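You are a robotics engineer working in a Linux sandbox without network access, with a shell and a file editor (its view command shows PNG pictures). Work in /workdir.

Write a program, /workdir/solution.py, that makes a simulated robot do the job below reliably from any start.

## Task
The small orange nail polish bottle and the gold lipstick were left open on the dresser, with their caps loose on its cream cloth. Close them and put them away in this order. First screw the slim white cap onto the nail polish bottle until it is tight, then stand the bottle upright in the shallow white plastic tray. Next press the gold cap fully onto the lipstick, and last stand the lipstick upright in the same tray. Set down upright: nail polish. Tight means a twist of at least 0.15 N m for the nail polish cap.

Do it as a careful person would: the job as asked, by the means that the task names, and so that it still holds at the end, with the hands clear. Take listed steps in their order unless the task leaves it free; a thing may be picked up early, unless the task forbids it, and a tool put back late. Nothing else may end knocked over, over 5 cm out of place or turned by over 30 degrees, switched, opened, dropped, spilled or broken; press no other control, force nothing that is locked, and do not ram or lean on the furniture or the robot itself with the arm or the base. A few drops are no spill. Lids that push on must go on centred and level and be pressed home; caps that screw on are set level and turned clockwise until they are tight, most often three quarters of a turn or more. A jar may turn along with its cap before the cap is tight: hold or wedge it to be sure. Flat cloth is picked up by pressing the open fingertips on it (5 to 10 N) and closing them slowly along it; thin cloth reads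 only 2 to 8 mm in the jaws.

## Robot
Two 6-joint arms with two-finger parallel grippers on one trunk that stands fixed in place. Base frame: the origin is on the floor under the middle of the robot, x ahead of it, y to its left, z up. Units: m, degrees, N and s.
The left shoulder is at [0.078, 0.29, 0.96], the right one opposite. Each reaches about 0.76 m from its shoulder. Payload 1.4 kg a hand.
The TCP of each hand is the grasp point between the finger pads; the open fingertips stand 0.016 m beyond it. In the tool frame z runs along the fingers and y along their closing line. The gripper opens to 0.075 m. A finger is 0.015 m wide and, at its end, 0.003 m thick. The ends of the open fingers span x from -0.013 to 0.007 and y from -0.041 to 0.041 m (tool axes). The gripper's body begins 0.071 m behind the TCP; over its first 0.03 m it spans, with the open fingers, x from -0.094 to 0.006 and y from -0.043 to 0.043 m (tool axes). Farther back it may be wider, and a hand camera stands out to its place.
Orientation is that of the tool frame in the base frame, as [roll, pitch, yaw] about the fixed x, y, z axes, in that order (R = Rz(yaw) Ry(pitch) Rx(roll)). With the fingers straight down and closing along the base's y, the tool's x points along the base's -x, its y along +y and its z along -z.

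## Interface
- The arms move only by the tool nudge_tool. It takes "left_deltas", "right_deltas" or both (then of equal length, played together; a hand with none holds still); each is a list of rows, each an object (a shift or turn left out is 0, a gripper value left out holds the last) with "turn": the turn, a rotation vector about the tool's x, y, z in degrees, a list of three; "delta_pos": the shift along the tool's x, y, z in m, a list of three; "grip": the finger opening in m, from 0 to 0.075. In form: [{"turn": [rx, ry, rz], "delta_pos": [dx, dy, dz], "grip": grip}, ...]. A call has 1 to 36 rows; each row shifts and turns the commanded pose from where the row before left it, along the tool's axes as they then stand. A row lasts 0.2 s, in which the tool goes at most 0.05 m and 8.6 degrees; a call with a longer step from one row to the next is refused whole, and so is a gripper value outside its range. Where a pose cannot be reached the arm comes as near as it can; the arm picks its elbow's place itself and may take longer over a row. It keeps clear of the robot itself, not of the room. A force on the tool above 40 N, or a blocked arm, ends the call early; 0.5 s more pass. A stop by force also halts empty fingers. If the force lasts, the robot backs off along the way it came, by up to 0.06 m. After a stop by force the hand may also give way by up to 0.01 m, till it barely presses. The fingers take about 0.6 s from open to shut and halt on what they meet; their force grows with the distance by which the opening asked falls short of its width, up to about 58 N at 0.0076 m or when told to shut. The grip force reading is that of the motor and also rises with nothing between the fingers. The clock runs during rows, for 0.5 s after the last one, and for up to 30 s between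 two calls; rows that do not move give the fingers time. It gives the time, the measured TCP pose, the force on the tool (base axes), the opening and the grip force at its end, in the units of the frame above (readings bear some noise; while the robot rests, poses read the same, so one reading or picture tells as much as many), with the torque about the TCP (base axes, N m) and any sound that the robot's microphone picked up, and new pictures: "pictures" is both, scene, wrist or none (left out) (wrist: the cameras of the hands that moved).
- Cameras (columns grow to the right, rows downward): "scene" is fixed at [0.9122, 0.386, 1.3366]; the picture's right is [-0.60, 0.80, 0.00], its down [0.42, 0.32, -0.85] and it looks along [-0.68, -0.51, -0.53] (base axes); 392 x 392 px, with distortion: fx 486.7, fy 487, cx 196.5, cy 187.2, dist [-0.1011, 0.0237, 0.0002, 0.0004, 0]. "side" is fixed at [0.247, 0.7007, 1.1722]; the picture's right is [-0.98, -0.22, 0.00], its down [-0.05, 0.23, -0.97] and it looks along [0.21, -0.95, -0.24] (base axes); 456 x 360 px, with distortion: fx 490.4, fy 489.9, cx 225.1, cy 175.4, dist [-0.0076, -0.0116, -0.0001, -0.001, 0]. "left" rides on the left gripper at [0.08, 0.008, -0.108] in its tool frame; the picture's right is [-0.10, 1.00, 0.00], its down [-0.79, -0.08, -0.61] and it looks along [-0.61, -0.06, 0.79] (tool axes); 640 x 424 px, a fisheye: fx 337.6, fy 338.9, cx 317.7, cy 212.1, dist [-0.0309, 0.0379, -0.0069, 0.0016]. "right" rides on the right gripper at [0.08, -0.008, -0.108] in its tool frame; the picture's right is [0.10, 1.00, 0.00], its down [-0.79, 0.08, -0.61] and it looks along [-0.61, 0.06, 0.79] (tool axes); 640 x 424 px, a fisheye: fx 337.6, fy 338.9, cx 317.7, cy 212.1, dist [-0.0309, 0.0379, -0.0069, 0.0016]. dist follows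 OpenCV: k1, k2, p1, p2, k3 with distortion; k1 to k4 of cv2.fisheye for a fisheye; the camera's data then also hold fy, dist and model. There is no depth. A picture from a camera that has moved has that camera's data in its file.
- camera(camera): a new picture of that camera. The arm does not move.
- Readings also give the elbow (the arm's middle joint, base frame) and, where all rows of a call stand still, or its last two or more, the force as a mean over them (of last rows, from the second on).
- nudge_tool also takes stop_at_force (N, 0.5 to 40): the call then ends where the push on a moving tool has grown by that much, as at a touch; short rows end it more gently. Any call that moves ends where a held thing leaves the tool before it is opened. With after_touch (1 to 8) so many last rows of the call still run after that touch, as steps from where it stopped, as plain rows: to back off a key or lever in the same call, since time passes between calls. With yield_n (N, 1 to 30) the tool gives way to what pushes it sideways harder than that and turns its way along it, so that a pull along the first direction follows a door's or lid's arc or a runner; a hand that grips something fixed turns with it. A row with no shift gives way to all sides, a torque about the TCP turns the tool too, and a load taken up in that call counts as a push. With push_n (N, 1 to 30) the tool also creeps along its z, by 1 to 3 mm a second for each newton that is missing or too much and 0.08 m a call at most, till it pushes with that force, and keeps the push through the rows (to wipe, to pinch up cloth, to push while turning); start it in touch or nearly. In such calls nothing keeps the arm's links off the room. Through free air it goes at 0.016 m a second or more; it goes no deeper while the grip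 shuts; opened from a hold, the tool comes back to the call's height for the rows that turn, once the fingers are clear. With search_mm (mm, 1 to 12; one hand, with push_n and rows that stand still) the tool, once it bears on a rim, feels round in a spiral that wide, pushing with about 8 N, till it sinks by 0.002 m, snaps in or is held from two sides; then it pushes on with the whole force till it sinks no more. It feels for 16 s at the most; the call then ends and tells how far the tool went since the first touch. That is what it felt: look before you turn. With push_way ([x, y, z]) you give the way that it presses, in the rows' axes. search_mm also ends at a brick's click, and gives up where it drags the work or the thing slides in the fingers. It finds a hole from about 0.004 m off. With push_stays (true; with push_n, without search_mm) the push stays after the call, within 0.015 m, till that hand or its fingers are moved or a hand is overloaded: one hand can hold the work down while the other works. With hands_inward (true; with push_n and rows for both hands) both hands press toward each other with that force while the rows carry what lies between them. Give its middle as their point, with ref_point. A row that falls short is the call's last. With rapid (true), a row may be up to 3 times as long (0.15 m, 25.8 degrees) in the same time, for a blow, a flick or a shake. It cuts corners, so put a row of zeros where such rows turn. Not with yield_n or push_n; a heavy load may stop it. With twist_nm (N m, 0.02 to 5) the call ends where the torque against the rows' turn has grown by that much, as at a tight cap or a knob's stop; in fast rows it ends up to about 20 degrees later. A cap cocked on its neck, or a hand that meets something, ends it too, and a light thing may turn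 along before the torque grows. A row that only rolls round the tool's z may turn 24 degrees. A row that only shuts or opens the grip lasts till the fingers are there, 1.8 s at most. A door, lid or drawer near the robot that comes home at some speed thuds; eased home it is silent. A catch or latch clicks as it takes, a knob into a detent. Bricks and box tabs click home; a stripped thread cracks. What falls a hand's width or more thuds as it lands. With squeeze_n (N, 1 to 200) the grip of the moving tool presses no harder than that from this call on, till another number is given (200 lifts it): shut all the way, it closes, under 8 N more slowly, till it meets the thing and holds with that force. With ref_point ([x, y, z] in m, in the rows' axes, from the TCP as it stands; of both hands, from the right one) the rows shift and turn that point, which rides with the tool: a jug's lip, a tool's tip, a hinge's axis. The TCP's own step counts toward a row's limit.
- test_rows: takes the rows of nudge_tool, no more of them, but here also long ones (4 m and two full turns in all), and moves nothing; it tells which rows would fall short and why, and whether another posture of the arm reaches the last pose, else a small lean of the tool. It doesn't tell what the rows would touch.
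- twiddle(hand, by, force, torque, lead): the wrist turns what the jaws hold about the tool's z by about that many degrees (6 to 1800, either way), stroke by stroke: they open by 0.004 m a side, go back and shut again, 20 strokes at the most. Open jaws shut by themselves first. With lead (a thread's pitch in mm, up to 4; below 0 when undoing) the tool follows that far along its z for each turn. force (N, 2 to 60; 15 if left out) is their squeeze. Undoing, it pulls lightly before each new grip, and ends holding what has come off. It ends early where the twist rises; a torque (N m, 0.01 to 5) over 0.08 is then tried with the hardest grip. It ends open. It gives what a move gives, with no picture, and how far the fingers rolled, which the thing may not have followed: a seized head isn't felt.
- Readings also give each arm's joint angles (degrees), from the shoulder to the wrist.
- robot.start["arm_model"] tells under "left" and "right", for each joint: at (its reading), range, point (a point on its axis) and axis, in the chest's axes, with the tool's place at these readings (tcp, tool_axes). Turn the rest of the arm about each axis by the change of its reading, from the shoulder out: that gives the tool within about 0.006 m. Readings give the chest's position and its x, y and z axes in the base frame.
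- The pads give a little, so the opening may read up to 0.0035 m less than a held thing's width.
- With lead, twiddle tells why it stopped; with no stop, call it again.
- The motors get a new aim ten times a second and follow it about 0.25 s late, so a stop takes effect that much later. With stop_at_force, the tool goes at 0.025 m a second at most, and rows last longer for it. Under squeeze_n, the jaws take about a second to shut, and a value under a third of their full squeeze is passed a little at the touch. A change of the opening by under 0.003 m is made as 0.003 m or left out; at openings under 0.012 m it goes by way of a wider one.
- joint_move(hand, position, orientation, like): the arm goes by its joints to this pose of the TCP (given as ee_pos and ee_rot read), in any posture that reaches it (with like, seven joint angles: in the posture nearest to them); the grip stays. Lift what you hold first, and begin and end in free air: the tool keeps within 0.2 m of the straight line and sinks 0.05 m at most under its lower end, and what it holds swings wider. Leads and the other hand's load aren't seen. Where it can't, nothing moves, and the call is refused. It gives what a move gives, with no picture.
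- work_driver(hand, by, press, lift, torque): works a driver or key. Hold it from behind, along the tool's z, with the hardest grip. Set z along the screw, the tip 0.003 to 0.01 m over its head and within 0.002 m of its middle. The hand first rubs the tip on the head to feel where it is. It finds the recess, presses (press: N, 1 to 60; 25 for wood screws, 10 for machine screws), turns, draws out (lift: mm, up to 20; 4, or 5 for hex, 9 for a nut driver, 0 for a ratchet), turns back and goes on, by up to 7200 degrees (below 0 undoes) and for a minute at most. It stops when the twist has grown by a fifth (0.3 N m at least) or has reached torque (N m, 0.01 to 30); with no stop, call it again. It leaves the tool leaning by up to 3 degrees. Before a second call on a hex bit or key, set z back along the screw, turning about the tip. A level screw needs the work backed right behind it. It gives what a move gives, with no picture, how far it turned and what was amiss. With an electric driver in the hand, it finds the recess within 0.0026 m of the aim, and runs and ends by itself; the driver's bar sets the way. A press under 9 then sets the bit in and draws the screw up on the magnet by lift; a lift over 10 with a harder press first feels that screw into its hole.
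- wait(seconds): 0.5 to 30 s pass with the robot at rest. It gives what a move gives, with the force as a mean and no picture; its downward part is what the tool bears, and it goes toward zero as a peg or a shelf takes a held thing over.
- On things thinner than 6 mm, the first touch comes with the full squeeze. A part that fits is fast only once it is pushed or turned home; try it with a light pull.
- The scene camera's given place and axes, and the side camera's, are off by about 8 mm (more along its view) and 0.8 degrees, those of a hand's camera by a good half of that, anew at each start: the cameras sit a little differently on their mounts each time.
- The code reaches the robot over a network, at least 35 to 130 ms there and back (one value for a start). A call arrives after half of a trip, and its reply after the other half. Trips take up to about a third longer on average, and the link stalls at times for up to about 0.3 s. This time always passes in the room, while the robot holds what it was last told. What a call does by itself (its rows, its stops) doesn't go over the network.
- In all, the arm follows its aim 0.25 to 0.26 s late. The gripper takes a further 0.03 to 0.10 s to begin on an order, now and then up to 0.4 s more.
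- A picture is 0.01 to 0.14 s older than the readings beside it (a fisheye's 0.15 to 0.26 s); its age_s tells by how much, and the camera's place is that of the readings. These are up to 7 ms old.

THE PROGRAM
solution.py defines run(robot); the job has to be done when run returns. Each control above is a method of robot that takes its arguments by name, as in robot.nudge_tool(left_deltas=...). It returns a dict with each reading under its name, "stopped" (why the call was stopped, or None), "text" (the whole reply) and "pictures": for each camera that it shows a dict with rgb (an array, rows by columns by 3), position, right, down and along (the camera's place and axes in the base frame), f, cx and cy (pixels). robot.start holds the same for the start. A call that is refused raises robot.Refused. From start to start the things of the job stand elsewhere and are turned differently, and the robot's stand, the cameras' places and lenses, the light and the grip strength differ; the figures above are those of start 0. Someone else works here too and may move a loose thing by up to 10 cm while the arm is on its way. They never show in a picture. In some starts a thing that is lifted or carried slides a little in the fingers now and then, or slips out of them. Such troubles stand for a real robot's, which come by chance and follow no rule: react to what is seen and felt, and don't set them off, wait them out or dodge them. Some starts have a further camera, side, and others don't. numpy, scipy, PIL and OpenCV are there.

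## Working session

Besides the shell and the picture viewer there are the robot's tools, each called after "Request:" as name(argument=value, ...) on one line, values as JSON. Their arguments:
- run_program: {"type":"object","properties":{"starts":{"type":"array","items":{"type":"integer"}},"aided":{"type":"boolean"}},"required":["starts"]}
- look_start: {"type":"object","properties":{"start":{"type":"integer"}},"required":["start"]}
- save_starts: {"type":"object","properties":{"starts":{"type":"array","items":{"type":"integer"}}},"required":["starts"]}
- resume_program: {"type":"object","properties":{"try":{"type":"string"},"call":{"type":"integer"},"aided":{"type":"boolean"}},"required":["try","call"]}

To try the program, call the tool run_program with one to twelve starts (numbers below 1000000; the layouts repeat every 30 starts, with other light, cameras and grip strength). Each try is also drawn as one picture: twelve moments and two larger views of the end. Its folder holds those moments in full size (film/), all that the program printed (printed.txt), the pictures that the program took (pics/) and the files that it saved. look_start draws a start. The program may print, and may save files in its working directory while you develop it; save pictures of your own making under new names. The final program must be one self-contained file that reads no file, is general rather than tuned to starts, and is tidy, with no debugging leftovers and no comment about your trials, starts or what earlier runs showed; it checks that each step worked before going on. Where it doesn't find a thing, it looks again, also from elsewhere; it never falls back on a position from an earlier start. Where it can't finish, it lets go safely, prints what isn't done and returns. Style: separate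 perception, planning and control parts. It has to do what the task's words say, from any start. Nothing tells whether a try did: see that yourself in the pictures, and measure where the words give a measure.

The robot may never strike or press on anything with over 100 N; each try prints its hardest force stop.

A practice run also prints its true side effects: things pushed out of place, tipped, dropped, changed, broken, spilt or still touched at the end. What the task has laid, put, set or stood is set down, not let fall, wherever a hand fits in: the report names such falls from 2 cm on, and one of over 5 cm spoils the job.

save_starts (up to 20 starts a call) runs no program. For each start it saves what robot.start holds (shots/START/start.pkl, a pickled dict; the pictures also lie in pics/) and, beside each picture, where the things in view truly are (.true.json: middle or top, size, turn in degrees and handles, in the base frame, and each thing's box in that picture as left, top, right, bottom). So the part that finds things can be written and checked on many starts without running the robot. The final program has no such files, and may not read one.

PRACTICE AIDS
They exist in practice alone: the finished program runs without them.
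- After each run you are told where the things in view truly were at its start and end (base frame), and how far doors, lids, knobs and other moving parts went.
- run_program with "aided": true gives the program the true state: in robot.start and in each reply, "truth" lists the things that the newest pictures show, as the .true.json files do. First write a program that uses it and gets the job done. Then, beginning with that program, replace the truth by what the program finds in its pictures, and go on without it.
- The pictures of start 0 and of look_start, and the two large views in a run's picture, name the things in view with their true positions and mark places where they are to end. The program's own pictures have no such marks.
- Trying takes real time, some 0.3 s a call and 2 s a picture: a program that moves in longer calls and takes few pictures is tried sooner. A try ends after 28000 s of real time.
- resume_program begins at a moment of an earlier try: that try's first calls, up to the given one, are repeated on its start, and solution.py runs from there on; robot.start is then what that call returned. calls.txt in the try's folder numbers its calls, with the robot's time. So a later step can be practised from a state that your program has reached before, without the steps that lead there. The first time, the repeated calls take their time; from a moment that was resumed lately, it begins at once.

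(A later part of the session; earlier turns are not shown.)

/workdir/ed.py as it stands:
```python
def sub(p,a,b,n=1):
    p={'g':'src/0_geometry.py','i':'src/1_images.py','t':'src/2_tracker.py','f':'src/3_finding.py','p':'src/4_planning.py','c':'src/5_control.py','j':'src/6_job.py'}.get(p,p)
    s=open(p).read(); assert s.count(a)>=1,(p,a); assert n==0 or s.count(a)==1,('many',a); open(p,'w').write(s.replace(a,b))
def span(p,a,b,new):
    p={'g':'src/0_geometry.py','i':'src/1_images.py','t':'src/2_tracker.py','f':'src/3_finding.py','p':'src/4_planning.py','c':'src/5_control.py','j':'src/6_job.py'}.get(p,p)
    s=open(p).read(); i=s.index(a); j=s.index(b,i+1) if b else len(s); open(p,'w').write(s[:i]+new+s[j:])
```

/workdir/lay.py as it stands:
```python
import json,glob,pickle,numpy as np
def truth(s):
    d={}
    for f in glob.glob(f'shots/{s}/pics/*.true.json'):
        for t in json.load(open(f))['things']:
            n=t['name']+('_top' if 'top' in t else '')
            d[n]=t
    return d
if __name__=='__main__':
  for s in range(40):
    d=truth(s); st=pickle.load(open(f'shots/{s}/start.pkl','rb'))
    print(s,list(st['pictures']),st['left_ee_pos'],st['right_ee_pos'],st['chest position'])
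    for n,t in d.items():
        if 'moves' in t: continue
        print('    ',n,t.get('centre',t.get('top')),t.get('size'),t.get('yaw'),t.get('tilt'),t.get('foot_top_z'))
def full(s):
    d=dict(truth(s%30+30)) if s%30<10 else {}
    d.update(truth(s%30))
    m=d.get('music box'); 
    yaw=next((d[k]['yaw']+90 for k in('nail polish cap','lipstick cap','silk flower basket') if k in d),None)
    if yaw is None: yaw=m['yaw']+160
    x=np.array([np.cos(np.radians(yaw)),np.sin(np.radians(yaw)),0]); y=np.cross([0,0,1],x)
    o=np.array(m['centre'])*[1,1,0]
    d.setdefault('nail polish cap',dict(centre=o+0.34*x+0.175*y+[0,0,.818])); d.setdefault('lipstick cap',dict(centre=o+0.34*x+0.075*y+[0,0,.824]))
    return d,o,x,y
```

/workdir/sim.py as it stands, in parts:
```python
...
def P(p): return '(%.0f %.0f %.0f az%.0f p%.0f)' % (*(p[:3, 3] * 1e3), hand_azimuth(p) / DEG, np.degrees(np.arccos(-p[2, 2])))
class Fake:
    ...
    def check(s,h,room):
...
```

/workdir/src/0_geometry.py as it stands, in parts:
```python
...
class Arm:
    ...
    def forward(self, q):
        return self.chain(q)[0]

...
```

```bash
cd /workdir && cat sim.py; cat build.py; cat ov.py att.py sl.py sh.py lg.py pr.py | head -150
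```

```text
# kinematics-only rehearsal of the job on saved layouts
from lg import *
import lay,time
def P(p): return '(%.0f %.0f %.0f az%.0f p%.0f)' % (*(p[:3, 3] * 1e3), hand_azimuth(p) / DEG, np.degrees(np.arccos(-p[2, 2])))
class Fake:
    Refused=RuntimeError
    def __init__(s,n,verbose):
        s.start=pickle.load(open(f'shots/{n}/start.pkl','rb')); s.d,s.o,s.x,s.y=lay.full(n); s.verbose=verbose
        s.arms={h:Arm(s.start,h) for h in(LEFT,RIGHT)}; s.aim={h:read_pose(s.start,h) for h in s.arms}
        s.q={h:a.solve(s.aim[h],np.array(s.start[h+'_joint angles'])[Arm.JOINTS]*DEG)[0] for h,a in s.arms.items()}; s.w={h:0.075 for h in s.arms}; s.t=0; s.worst={}; s.step=''
    def rec(s,k,v):
        if v<s.worst.get(k,(9,))[0]: s.worst[k]=(v,s.step)
    def check(s,h,room):
        tool=s.arms[h].forward(s.q[h]); pts,r=placed_balls(tool,room.balls,room.base); X=(pts-s.o)@s.x; I=0.24-(pts-s.o)@s.y; Z=pts[:,2]-0.802
        s.rec('flow',(outside(np.abs(X-0.05)-0.09,0.186-I,0.13-Z,Z-0.32)-r).min()); s.rec('box',(outside(np.hypot(X,I-0.24)-0.062,Z-0.16)-r).min())
        s.rec('lamp',(outside(np.hypot(X-0.303,I-0.341)-0.128,0.22-Z)-r).min()); s.rec('top',(outside(-I,Z)-r).min())
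        s.rec('beam',(outside(pts[:,0]-0.15,pts[:,2]-0.835)-r).min())
        d,k=room.other_points.query(pts); near=(d-r-room.other_radii[k]); s.rec('hand',near[(pts-tool[:3,3])@tool[:3,2]<-0.04].min())
        if TRAY in room.frames: l=place(room.frames[TRAY],pts); s.rec('tray',(outside(np.abs(Tray.beyond_wall(l))-0.001,l[:,2]-0.035)-r).min())
        for n,f in room.frames.items():
            if n in SOLIDS and n not in s.work: l=place(f,pts); s.rec('thing',(outside(np.hypot(l[:,0],l[:,1])-SOLIDS[n].radius,l[:,2]-SOLIDS[n].height)-r).min())
    def nudge_tool(s,**k):
        for h,a in s.arms.items():
            rows=k.get(h+'_deltas',[])
            if len(rows)>4: room=Room(s.job.tracker,h)
            for i,r in enumerate(rows):
                s.aim[h]=s.aim[h]@offset(np.r_[r['delta_pos'],np.array(r['turn'])*DEG]); q,miss=a.solve(s.aim[h],s.q[h]); s.rec('miss',-miss)
                sl=np.array([0.2,0.8,0.5,0.35,0.3,0.2])*DEG; s.q[h]=np.clip(s.q[h],q-sl,q+sl); s.t+=0.2
                if 'grip' in r: s.w[h]=r['grip'] or s.width(h)
                if len(rows)>4 and i%2 and not s.contact: s.check(h,room)
        return s.reply()
    def width(s,h):
        T=s.job.tracker; return max(2*SOLIDS[n].radius_at(l[2]) for n in SOLIDS for l in [place(inverse(T[n]),T[h][:3,3])] if np.hypot(*l[:2])<0.02)
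    def wait(s,**k): return s.reply()
    def reply(s):
        o=dict(stopped=None); s.t+=0.65
        for h,a in s.arms.items():
            p=a.forward(s.q[h]); o.update({h+'_ee_pos':p[:3,3],h+'_ee_rot':Rotation.from_matrix(p[:3,:3]).as_euler('xyz',degrees=True),h+'_joint angles':np.insert(s.q[h]/DEG,2,0),h+'_width':s.w[h],h+'_torque':np.array([0,0,(1 if h==RIGHT else -1)*0.5*(s.rolled>4.7)]),h+'_ft_force':np.zeros(3)})
        return o
    rolled=0; contact=False; work=()
def simulate(n,verbose=False,moved={}):
    F=Fake(n,verbose); job=F.job=Job(F); T=job.tracker; d=F.d
    def look(side,names=tuple(SOLIDS),b=None):
        if not T.things:
            T.state[T.blocks[TABLE]]=0.802; sg=T.STANDING
            for k,t in TN.items(): T.put(k,TABLE,pose([*(F.o+moved[k][0]*F.x+(0.24-moved[k][1])*F.y if k in moved else d[t]['centre'])[:2],0.802]),sg); job.eyes.missed[k]=0
            T.put(TRAY,TABLE,pose([*d['pod tray']['centre'][:2],0.802],rotation(UP*d['pod tray']['yaw']*DEG)),sg)
            T.put(FRONT,TABLE,pose(F.o+0.24*F.y+0.25*F.x+UP*0.802,rotation(UP*azimuth_of(-F.y))),sg)
        return list(names)
    job.eyes.look=look; job.eyes.views=[None]; job.eyes.shows_neck=lambda:False; job.eyes.find_tray=lambda *a:True
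    def roll(h,start,a,b): F.rolled+=max(0,b-a); _roll(h,start,a,b)
    def sink(h,goal,fall,lift_first=True):
        low=min([(goal@inverse(h.pose)@T[k])[2,3] for k in T.load(h.side)]+[1])-0.802
        F.contact=low<0.002; _sink(h,shifted(goal,UP*max(0,-low)),fall,lift_first); F.contact=False
    def best(room,o,purpose,*a):
        t=time.time(); r=_best(room,o,purpose,*a); c=room.crowding(r); F.step=F.step.split(':')[0]+':'+room.side[0]+purpose[:4]
        if verbose or c>0.35: print('  ',F.step,purpose,P(r),'x%.0f in%.0f'%((r[:3,3]-F.o)@F.x*1e3,240-(r[:3,3]-F.o)@F.y*1e3),'crowd %.2f'%c,np.array(list(room.gaps(r))).round(1),'%.1fs'%(time.time()-t))
        return r
    Hand.roll,Hand.sink,Room.best=roll,sink,best; Hand.press=lambda h,*a,**k:setattr(h,'snapped',SNAP.pop(0) if SNAP else True)
    for name,f in _steps.items():
        def g(j,f=f,name=name): F.step=name; F.work=(BOTTLE,WHITE_CAP) if name in('cap_bottle','screw','stow_bottle') else (LIPSTICK,GOLD_CAP); return f(j)
        job.steps=[(st[0],(lambda g=g:g(job)),*st[2:]) if getattr(st[1],'__name__','')==name else st for st in job.steps]
    import io,contextlib
    job.run()
    print(n,'t%.0f'%F.t,' '.join('%s %.0f(%s)'%(k,v*1e3,st) for k,(v,st) in F.worst.items() if v<dict(miss=-0.001,top=0.004).get(k,0.014)))
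_roll,_sink,_best=Hand.roll,Hand.sink,Room.best; SNAP=[]
_steps={n:getattr(Job,n) for n in('survey','cap_bottle','screw','stow_bottle','cap_lipstick','press','stow_lipstick')}
if __name__=='__main__':
    v='v' in sys.argv
    for n in [int(a) for a in sys.argv[1:] if a.isdigit()]:
        SNAP[:]=[False]*('nosnap' in sys.argv); simulate(n,v)
import sys,glob
src=''.join(open(f).read() for f in sorted(glob.glob('src/[0-9]_*.py')))
for extra in sys.argv[1:]: src+=open(extra).read()
open('solution.py','w').write(src.rstrip()+'\n')
compile(src,'solution.py','exec')
print(len(src.splitlines()),'lines')
# usage: ov.py run cols size scale names calls...   (replays view+follow from the logged tracker state)
from lg import *
from mont import mont
import copy
SN={'B':BOTTLE,'W':WHITE_CAP,'L':LIPSTICK,'G':GOLD_CAP}
def tracker_at(L,o):
    T=Tracker.__new__(Tracker); T.__dict__.update(copy.deepcopy(o['tracker'])); T.arms={h:Arm(L[0][3],h) for h in(LEFT,RIGHT)}; return T
if __name__=='__main__':
    L=load(sys.argv[1]); cols,size=int(sys.argv[2]),int(sys.argv[3]); sc=float(sys.argv[4]); names=[SN[c] for c in sys.argv[5] if c in SN]; ims=[]; by={l[0]:l for l in L}
    for n in sys.argv[6:]:
        n=min(k for k in by if k>=int(n) and 'tracker' in by[k][3]); o=by[n][3]; (h,p),=o['pictures'].items(); T=tracker_at(L,o); v=T.view(h,p); m=T.follow(v,T.solids)
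        print(n,h,{k:round(float(x),2) for k,x in m.items()})
        im=overlay(T,v,names,None if names else (320,212),sc,size); cv2.putText(im,f'{n} {h}',(3,14),0,0.5,(255,255,0),1); ims.append(im)
    mont(ims,cols,'pics/a.png')
import sys,re,glob
num=lambda s:[float(x) for x in s.split()]
for r in sorted(glob.glob(f'runs/{sys.argv[1]}*'),key=lambda r:int(r.split('start')[1])):
    T=open(r+'/trace.txt').read().split('\n'); out={'W':[],'G':[]}; last=0
    for i,l in enumerate(T):
        m=re.match(r'\[(\d+)\] rehearsed (\w) \[(.*?)\] \[(.*?)\]',l)
        if '  gap' in l and not m: last=int(l[1:l.index(']')])
        if m and num(m[3])[2]<60:
            try: lo=next(x for x in T[i:] if 'lowered' in x); g=next(x for x in T[i:] if '  gap' in x)
            except StopIteration: continue
            lo=num(lo.split('[')[2][:-1]); g=num(g.split('[')[2][:-1]); a=num(m[4]); ok=g[2]<num(m[3])[2]-4.5
            out[m[2]].append('%s%d(%.1f,%.1f)'%('+' if ok else '-',int(m[1])-last+1,a[0],a[1])+('>(%.1f,%.1f)'%tuple(g[:2]) if ok else ''))
    print(r[9:],'W',*out['W'],'| G',*out['G'])
# in-hand slides and unexplained moves, from the logged truth
from lg import *
for r in sorted(glob.glob(f'runs/{sys.argv[1]}*'),key=lambda r:int(r.split('start')[1].split('_')[0])):
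    L=load(r[5:],False); prev={}; st=L[0][3]; out=[]
    for n,name,kw,o in L:
        if 'left_ee_rot' in o: st=o
        for t in o.get('truth') or []:
            if t['name'] in (*TN.values(),'pod tray') and 'centre' in t:
                c=np.array(t['centre']); cur=dict(c=c,n=n,tilt=t['tilt'],t=st['t'],l={h:place(inverse(read_pose(st,h)),c) for h in(LEFT,RIGHT)},w={h:st[h+'_width'] for h in(LEFT,RIGHT)},g={h:st[h+'_grip_force'] for h in(LEFT,RIGHT)})
                p=prev.get(t['name'])
                if p:
                    held=[h for h in(LEFT,RIGHT) if np.linalg.norm(p['l'][h])<0.055 and p['g'][h]>10 and t['name']!='pod tray']
                    if held:
                        h=held[0]; d=read_pose(st,h)[:3,:3]@(cur['l'][h]-p['l'][h])
                        if abs(d[2])>0.004 or np.linalg.norm(d)>0.007: out.append(f"{n} t{p['t']}-{cur['t']} {t['name']} slid {h[0]} {(d*1e3).round()} tilt {p['tilt']}>{cur['tilt']} w{p['w'][h]}>{cur['w'][h]}")
                    elif np.linalg.norm(c-p['c'])>0.006: out.append(f"{p['n']}-{n} t{cur['t']} {t['name']} moved {((c-p['c'])*1e3).round()} tilt {cur['tilt']}")
                prev[t['name']]=cur
    if out: print(r[5:]); print('   '+'\n   '.join(out[:8]))
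# usage: sh.py run cols scale crop calls...
from lg import *
from mont import mont
L=load(sys.argv[1]); cols=int(sys.argv[2]); sc=float(sys.argv[3]); crop=sys.argv[4]; ims=[]
by={l[0]:l for l in L}
for n in sys.argv[5:]:
    for c,p in by[int(n)][3]['pictures'].items():
        im=p['rgb']
        if c in('left','right'):
            im=im[::-1,::-1]
            if crop!='-': x0,y0,x1,y1=map(int,crop.split(',')); im=im[y0:y1,x0:x1]
        im=cv2.resize(np.ascontiguousarray(im),None,fx=sc,fy=sc,interpolation=cv2.INTER_CUBIC if sc>=1 else cv2.INTER_AREA)
        cv2.putText(im,f'{n} {c}',(3,14),0,0.5,(255,255,0),1); ims.append(im)
mont(ims,cols,'pics/a.png')
import pickle,glob,sys,cv2,os
exec(''.join(open(f).read() for f in sorted(glob.glob('/workdir/src/[0-9]_*.py'))))
np.set_printoptions(precision=2,suppress=True,linewidth=220)
TN={BOTTLE:'nail polish',WHITE_CAP:'nail polish cap',LIPSTICK:'lipstick',GOLD_CAP:'lipstick cap'}
def load(run,pics=True):
    run=sorted(glob.glob(f'/workdir/runs/{run}*'),key=len)[0]
    L=pickle.load(open(run+'/log.pkl','rb'))
    if pics:
        import json
        files=sorted(glob.glob(run+'/pics/*.png'))
        meta={f:json.load(open(f[:-4]+'.json')) for f in files}
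        used=set()
        for n,name,kw,o in L:
            for c,p in o['pictures'].items():
                for f in files:
                    if f not in used and f.endswith(c+'.png') and np.allclose(meta[f]['position'],p['position'],atol=1e-5):
                        used.add(f); p['file']=f; p['rgb']=cv2.imread(f)[...,::-1].copy(); break
    return L
def joint_log(L,side):
    st=L[0][3]; arm=Arm(st,side); aim=read_pose(st,side); out=[]
    rq=lambda o: arm.solve(read_pose(o,side),np.array(o[side+'_joint angles'])[Arm.JOINTS]*DEG)[0]
    q=rq(st); qa=q
    for n,name,kw,o in L[1:]:
        if name=='nudge_tool' and side+'_deltas' in kw:
            qs=[qa]
            for r in kw[side+'_deltas']:
                aim=aim@offset(np.r_[r.get('delta_pos',[0,0,0]),np.array(r.get('turn',[0,0,0]))*DEG]); qs.append(arm.solve(aim,qs[-1])[0])
            q2=rq(o); F=np.r_[o[side+'_ft_force'],o[side+'_torque']]
            out.append(dict(n=n,q0=q,q=q2,aims=np.array(qs),tau=arm.jacobian(q2).T@F,F=F,t=o['t'],p=read_pose(o,side),aim=aim)); q=q2; qa=qs[-1]
    return out
def overlay(T,view,names=None,crop=None,scale=3,size=110,fingers=True):
    side=view.side; P=T.aim(view); im=np.clip(view.rgb,0,255).astype(np.uint8)
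    names=names or T.solids
    c=np.mean([view.project(place(P[n],UP*SOLIDS[n].height/2)) for n in names],0) if crop is None else np.array(crop)
    x0,y0=(c-np.array([size,min(size,424)])/2).astype(int)
    M=np.array([[scale,0,-x0*scale],[0,scale,-y0*scale]],float)
    im=cv2.warpAffine(im,M,(int(size*scale),int(min(size,424)*scale)),flags=cv2.INTER_CUBIC)
    O=[(T.outline(view,n,P)[0],(0,255,0)) for n in T.solids]
    if fingers: O.append((finger_outline(view,P[side],T.openings[side]),(0,255,255)))
    for o,col in O:
        for p in o.pixels: cv2.circle(im,tuple(np.round((p-[x0,y0])*scale).astype(int).tolist()),0,col,-1)
    extra=[]
    if TRAY in P: c4=np.array([[1,1],[1,-1],[-1,-1],[-1,1],[1,1]])*Tray.HALF; extra+=[place(P[TRAY],[*(a+(b-a)*t),Tray.HEIGHT]) for a,b in zip(c4,c4[1:]) for t in np.linspace(0,1,20)]
    if FRONT in P: extra+=[place(P[FRONT],[0,t,0]) for t in np.linspace(-.3,.3,80)]
    for p in extra: cv2.circle(im,tuple(np.round((view.project(p)-[x0,y0])*scale).astype(int).tolist()),1,(255,0,255),-1)
    return np.ascontiguousarray(im[::-1,::-1])
# usage: pr.py run side first last : per-call pose/force
from lg import *
L=load(sys.argv[1],False); h=sys.argv[2]; a,b=int(sys.argv[3]),int(sys.argv[4]); J={e['n']:e for e in joint_log(L,h)}; p0=None
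for n,name,kw,o in L:
    if a<=n<=b and name=='camera': print(n,kw['camera'],[(t['centre'],t['tilt']) for t in o.get('truth') or [] if t['name'] in sys.argv[5:] and 'centre' in t])
    elif a<=n<=b:
        p=read_pose(o,h); p0=p if p0 is None else p0; Rz=rotation(-UP*hand_azimuth(p0)); d=difference(p0,p)
        s=f"{n} {name[:3]} d{(Rz@d[:3]*1e3).round(1)} r{(Rz@d[3:]/DEG).round(1)} F{(Rz@o[h+'_ft_force']).round(1)} w{o[h+'_width']} g{o[h+'_grip_force']} {o.get('heard') or ''}"
        if n in J: s+=f" lead{((J[n]['aims'][-1]-J[n]['q'])/DEG).round(1)}"
        print(s)
```

```bash
cd /workdir && export OMP_NUM_THREADS=1 OPENBLAS_NUM_THREADS=1 && (time python3 sim.py $(seq 0 14) > /tmp/s1.txt 2>&1 &  python3 sim.py $(seq 15 29) > /tmp/s2.txt 2>&1; wait); cat /tmp/s1.txt /tmp/s2.txt | grep -v '^Done' | cut -c1-200
```

```text
0 t210 
1 t214 flow 5(stow_lipstick:lbrin)
2 t214 tray 12(cap_lipstick:rlook)
3 t216 flow 4(stow_lipstick:lbrin)
4 t212 flow 6(stow_lipstick:lbrin)
5 t218 
6 t212 
7 t218 tray 13(cap_lipstick:rlook)
8 t215 flow 12(cap_lipstick:rlook)
9 t215 flow 5(stow_lipstick:lbrin)
10 t216 
11 t213 flow 4(stow_lipstick:lbrin)
12 t216 flow 13(stow_lipstick:lbrin)
   screw:lhold hold the bottle (459 -6 817 az-90 p85) x163 in49 crowd 0.50 [ 5.8  8.5  0.4  0.7  6.2 13.2] 0.1s
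13 t218 flow 5(stow_lipstick:lbrin) tray 9(screw:rlook)
14 t219 flow 4(stow_lipstick:lbrin) hand 11(stow_lipstick:lbrin)
15 t215 flow 4(stow_lipstick:lbrin) hand 8(screw:rlook)
16 t214 flow 10(stow_lipstick:lbrin)
17 t216 flow 4(stow_lipstick:lbrin)
18 t217 tray 13(cap_lipstick:rlook)
19 t214 
20 t213 
21 t218 flow 4(stow_lipstick:lbrin)
22 t214 tray 14(cap_lipstick:rlook)
23 t214 
24 t218 flow 9(stow_lipstick:lbrin) hand 13(stow_lipstick:lbrin)
25 t209 flow 7(cap_lipstick:rlook) tray 12(cap_lipstick:rlook)
26 t215 miss -2(stow_lipstick:lbrin) flow 1(press)
27 t212 flow 4(stow_lipstick:lbrin)
28 t218 flow 7(stow_lipstick:lbrin)
29 t216 flow 4(stow_lipstick:lbrin)
real	3m13.181s
user	3m11.294s
sys	0m0.541s
```

```bash
cd /workdir && python3 - <<'E'
from ed import *
sub('sim.py',"    def check(s,h,room):\n","    def check(s,h,room):\n        s.at=h[0]+P(s.arms[h].forward(s.q[h]))\n")
sub('sim.py',"s.worst[k]=(v,s.step)","s.worst[k]=(v,s.step+' '+getattr(s,'at',''))")
E
export OMP_NUM_THREADS=1; python3 sim.py 3 v; python3 sim.py 14 15 26 13 25
```

```text
   survey:rlook look on (305 -152 972 az31 p20) x-16 in39 crowd 0.00 [11.4 20.  13.7 20.5  5.  19.1  3.2  8.9  4.6] 0.0s
   cap_bottle:ltake take the white cap (599 51 828 az-25 p42) x340 in66 crowd 0.00 [ 5.6  8.1  3.8  5.2  1.2  4.2 14.8  5.4] 0.0s
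   cap_bottle:lbrin bring the white cap to its place (468 -54 906 az-41 p42) x172 in65 crowd 0.00 [ 5.9 10.   2.4  9.8  5.2 10.3] 0.0s
   cap_bottle:rlook look on (373 -118 885 az34 p48) x58 in56 crowd 0.00 [ 5.5  8.5 15.2  1.4  8.5  2.5  4.7  1. ] 0.0s
   screw:lhold hold the bottle (466 -47 817 az-73 p85) x175 in59 crowd 0.11 [ 5.3  8.7  0.8  0.7  5.9 10.9] 0.0s
   screw:rlook look on (361 -108 907 az27 p45) x55 in40 crowd 0.00 [ 6.2  6.   9.4 16.   2.5 11.1  3.4  4.9  2. ] 0.0s
   screw:loffe offer the cap (353 -119 876 az-63 p85) x42 in43 crowd 0.00 [10.2 16.2  1.   6.6  4.4  5.3] 0.2s
   stow_bottle:rtake take the white cap (356 -125 922 az31 p0) x41 in50 crowd 0.00 [ 8.9 14.2  2.9 13.1  3.  10.1] 0.0s
   stow_bottle:rbrin bring the nail polish bottle to its place (351 -174 877 az23 p0) x6 in85 crowd 0.00 [ 7.7 14.5  1.3  1.7  0.9  8.8] 0.0s
   stow_bottle:llook look on (303 -46 957 az-55 p30) x49 in-45 crowd 0.00 [13.8 18.1  5.2 17.8  6.9  7.9  1.6] 0.0s
   stow_bottle:rbrin bring the nail polish bottle to its place (351 -174 877 az23 p0) x6 in85 crowd 0.00 [ 7.7 14.5  1.3  1.7  0.9  8.8  1.4] 0.1s
   cap_lipstick:ltake take the gold cap (661 -26 836 az-28 p52) x340 in165 crowd 0.00 [13.4 13.8  4.8  5.4  2.3  0.9 17.9  3.7] 0.1s
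   cap_lipstick:lbrin bring the gold cap to its place (566 -130 937 az-40 p52) x201 in186 crowd 0.00 [ 8.7  8.3  3.8 12.6  1.2 14.8] 0.0s
   cap_lipstick:rlook look on (389 -163 891 az11 p48) x42 in101 crowd 0.00 [2.8 2.2 9.  1.6 9.2 1.3 4.8 1.8] 0.1s
   stow_lipstick:lbrin bring the lipstick to its place (405 -130 876 az-51 p52) x76 in85 crowd 0.00 [2.5 2.4 1.6 1.7 3.  7.1] 0.1s
   stow_lipstick:rlook look on (260 -207 957 az25 p30) x-86 in53 crowd 0.00 [ 6.8  5.9  4.5 17.2  2.7  6.9  1.8] 0.0s
   stow_lipstick:lbrin bring the lipstick to its place (405 -130 876 az-51 p52) x76 in85 crowd 0.00 [2.5 2.4 1.6 1.7 3.  7.1 1.7] 0.1s
Done.
3 t216 flow 4(stow_lipstick:lbrin l(547 -130 921 az-42 p52))
Done.
14 t219 flow 4(stow_lipstick:lbrin l(578 -91 921 az-37 p52)) hand 11(stow_lipstick:lbrin l(330 11 964 az-21 p24))
Done.
15 t215 flow 4(stow_lipstick:lbrin l(586 4 921 az-30 p52)) hand 8(screw:rlook r(366 47 907 az12 p45))
Done.
26 t215 miss -2(stow_lipstick:lbrin l(266 70 1021 az-2 p2)) flow 1(press r(316 -235 1024 az0 p1))
   screw:lhold hold the bottle (459 -6 817 az-90 p85) x163 in49 crowd 0.50 [ 5.8  8.5  0.4  0.7  6.2 13.2] 0.1s
Done.
13 t218 flow 5(stow_lipstick:lbrin l(563 -79 921 az-37 p52)) tray 9(screw:rlook l(459 -6 817 az-90 p85))
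Done.
25 t209 flow 7(cap_lipstick:rlook l(526 -51 927 az-37 p53)) tray 12(cap_lipstick:rlook l(524 -49 862 az-37 p52))
```

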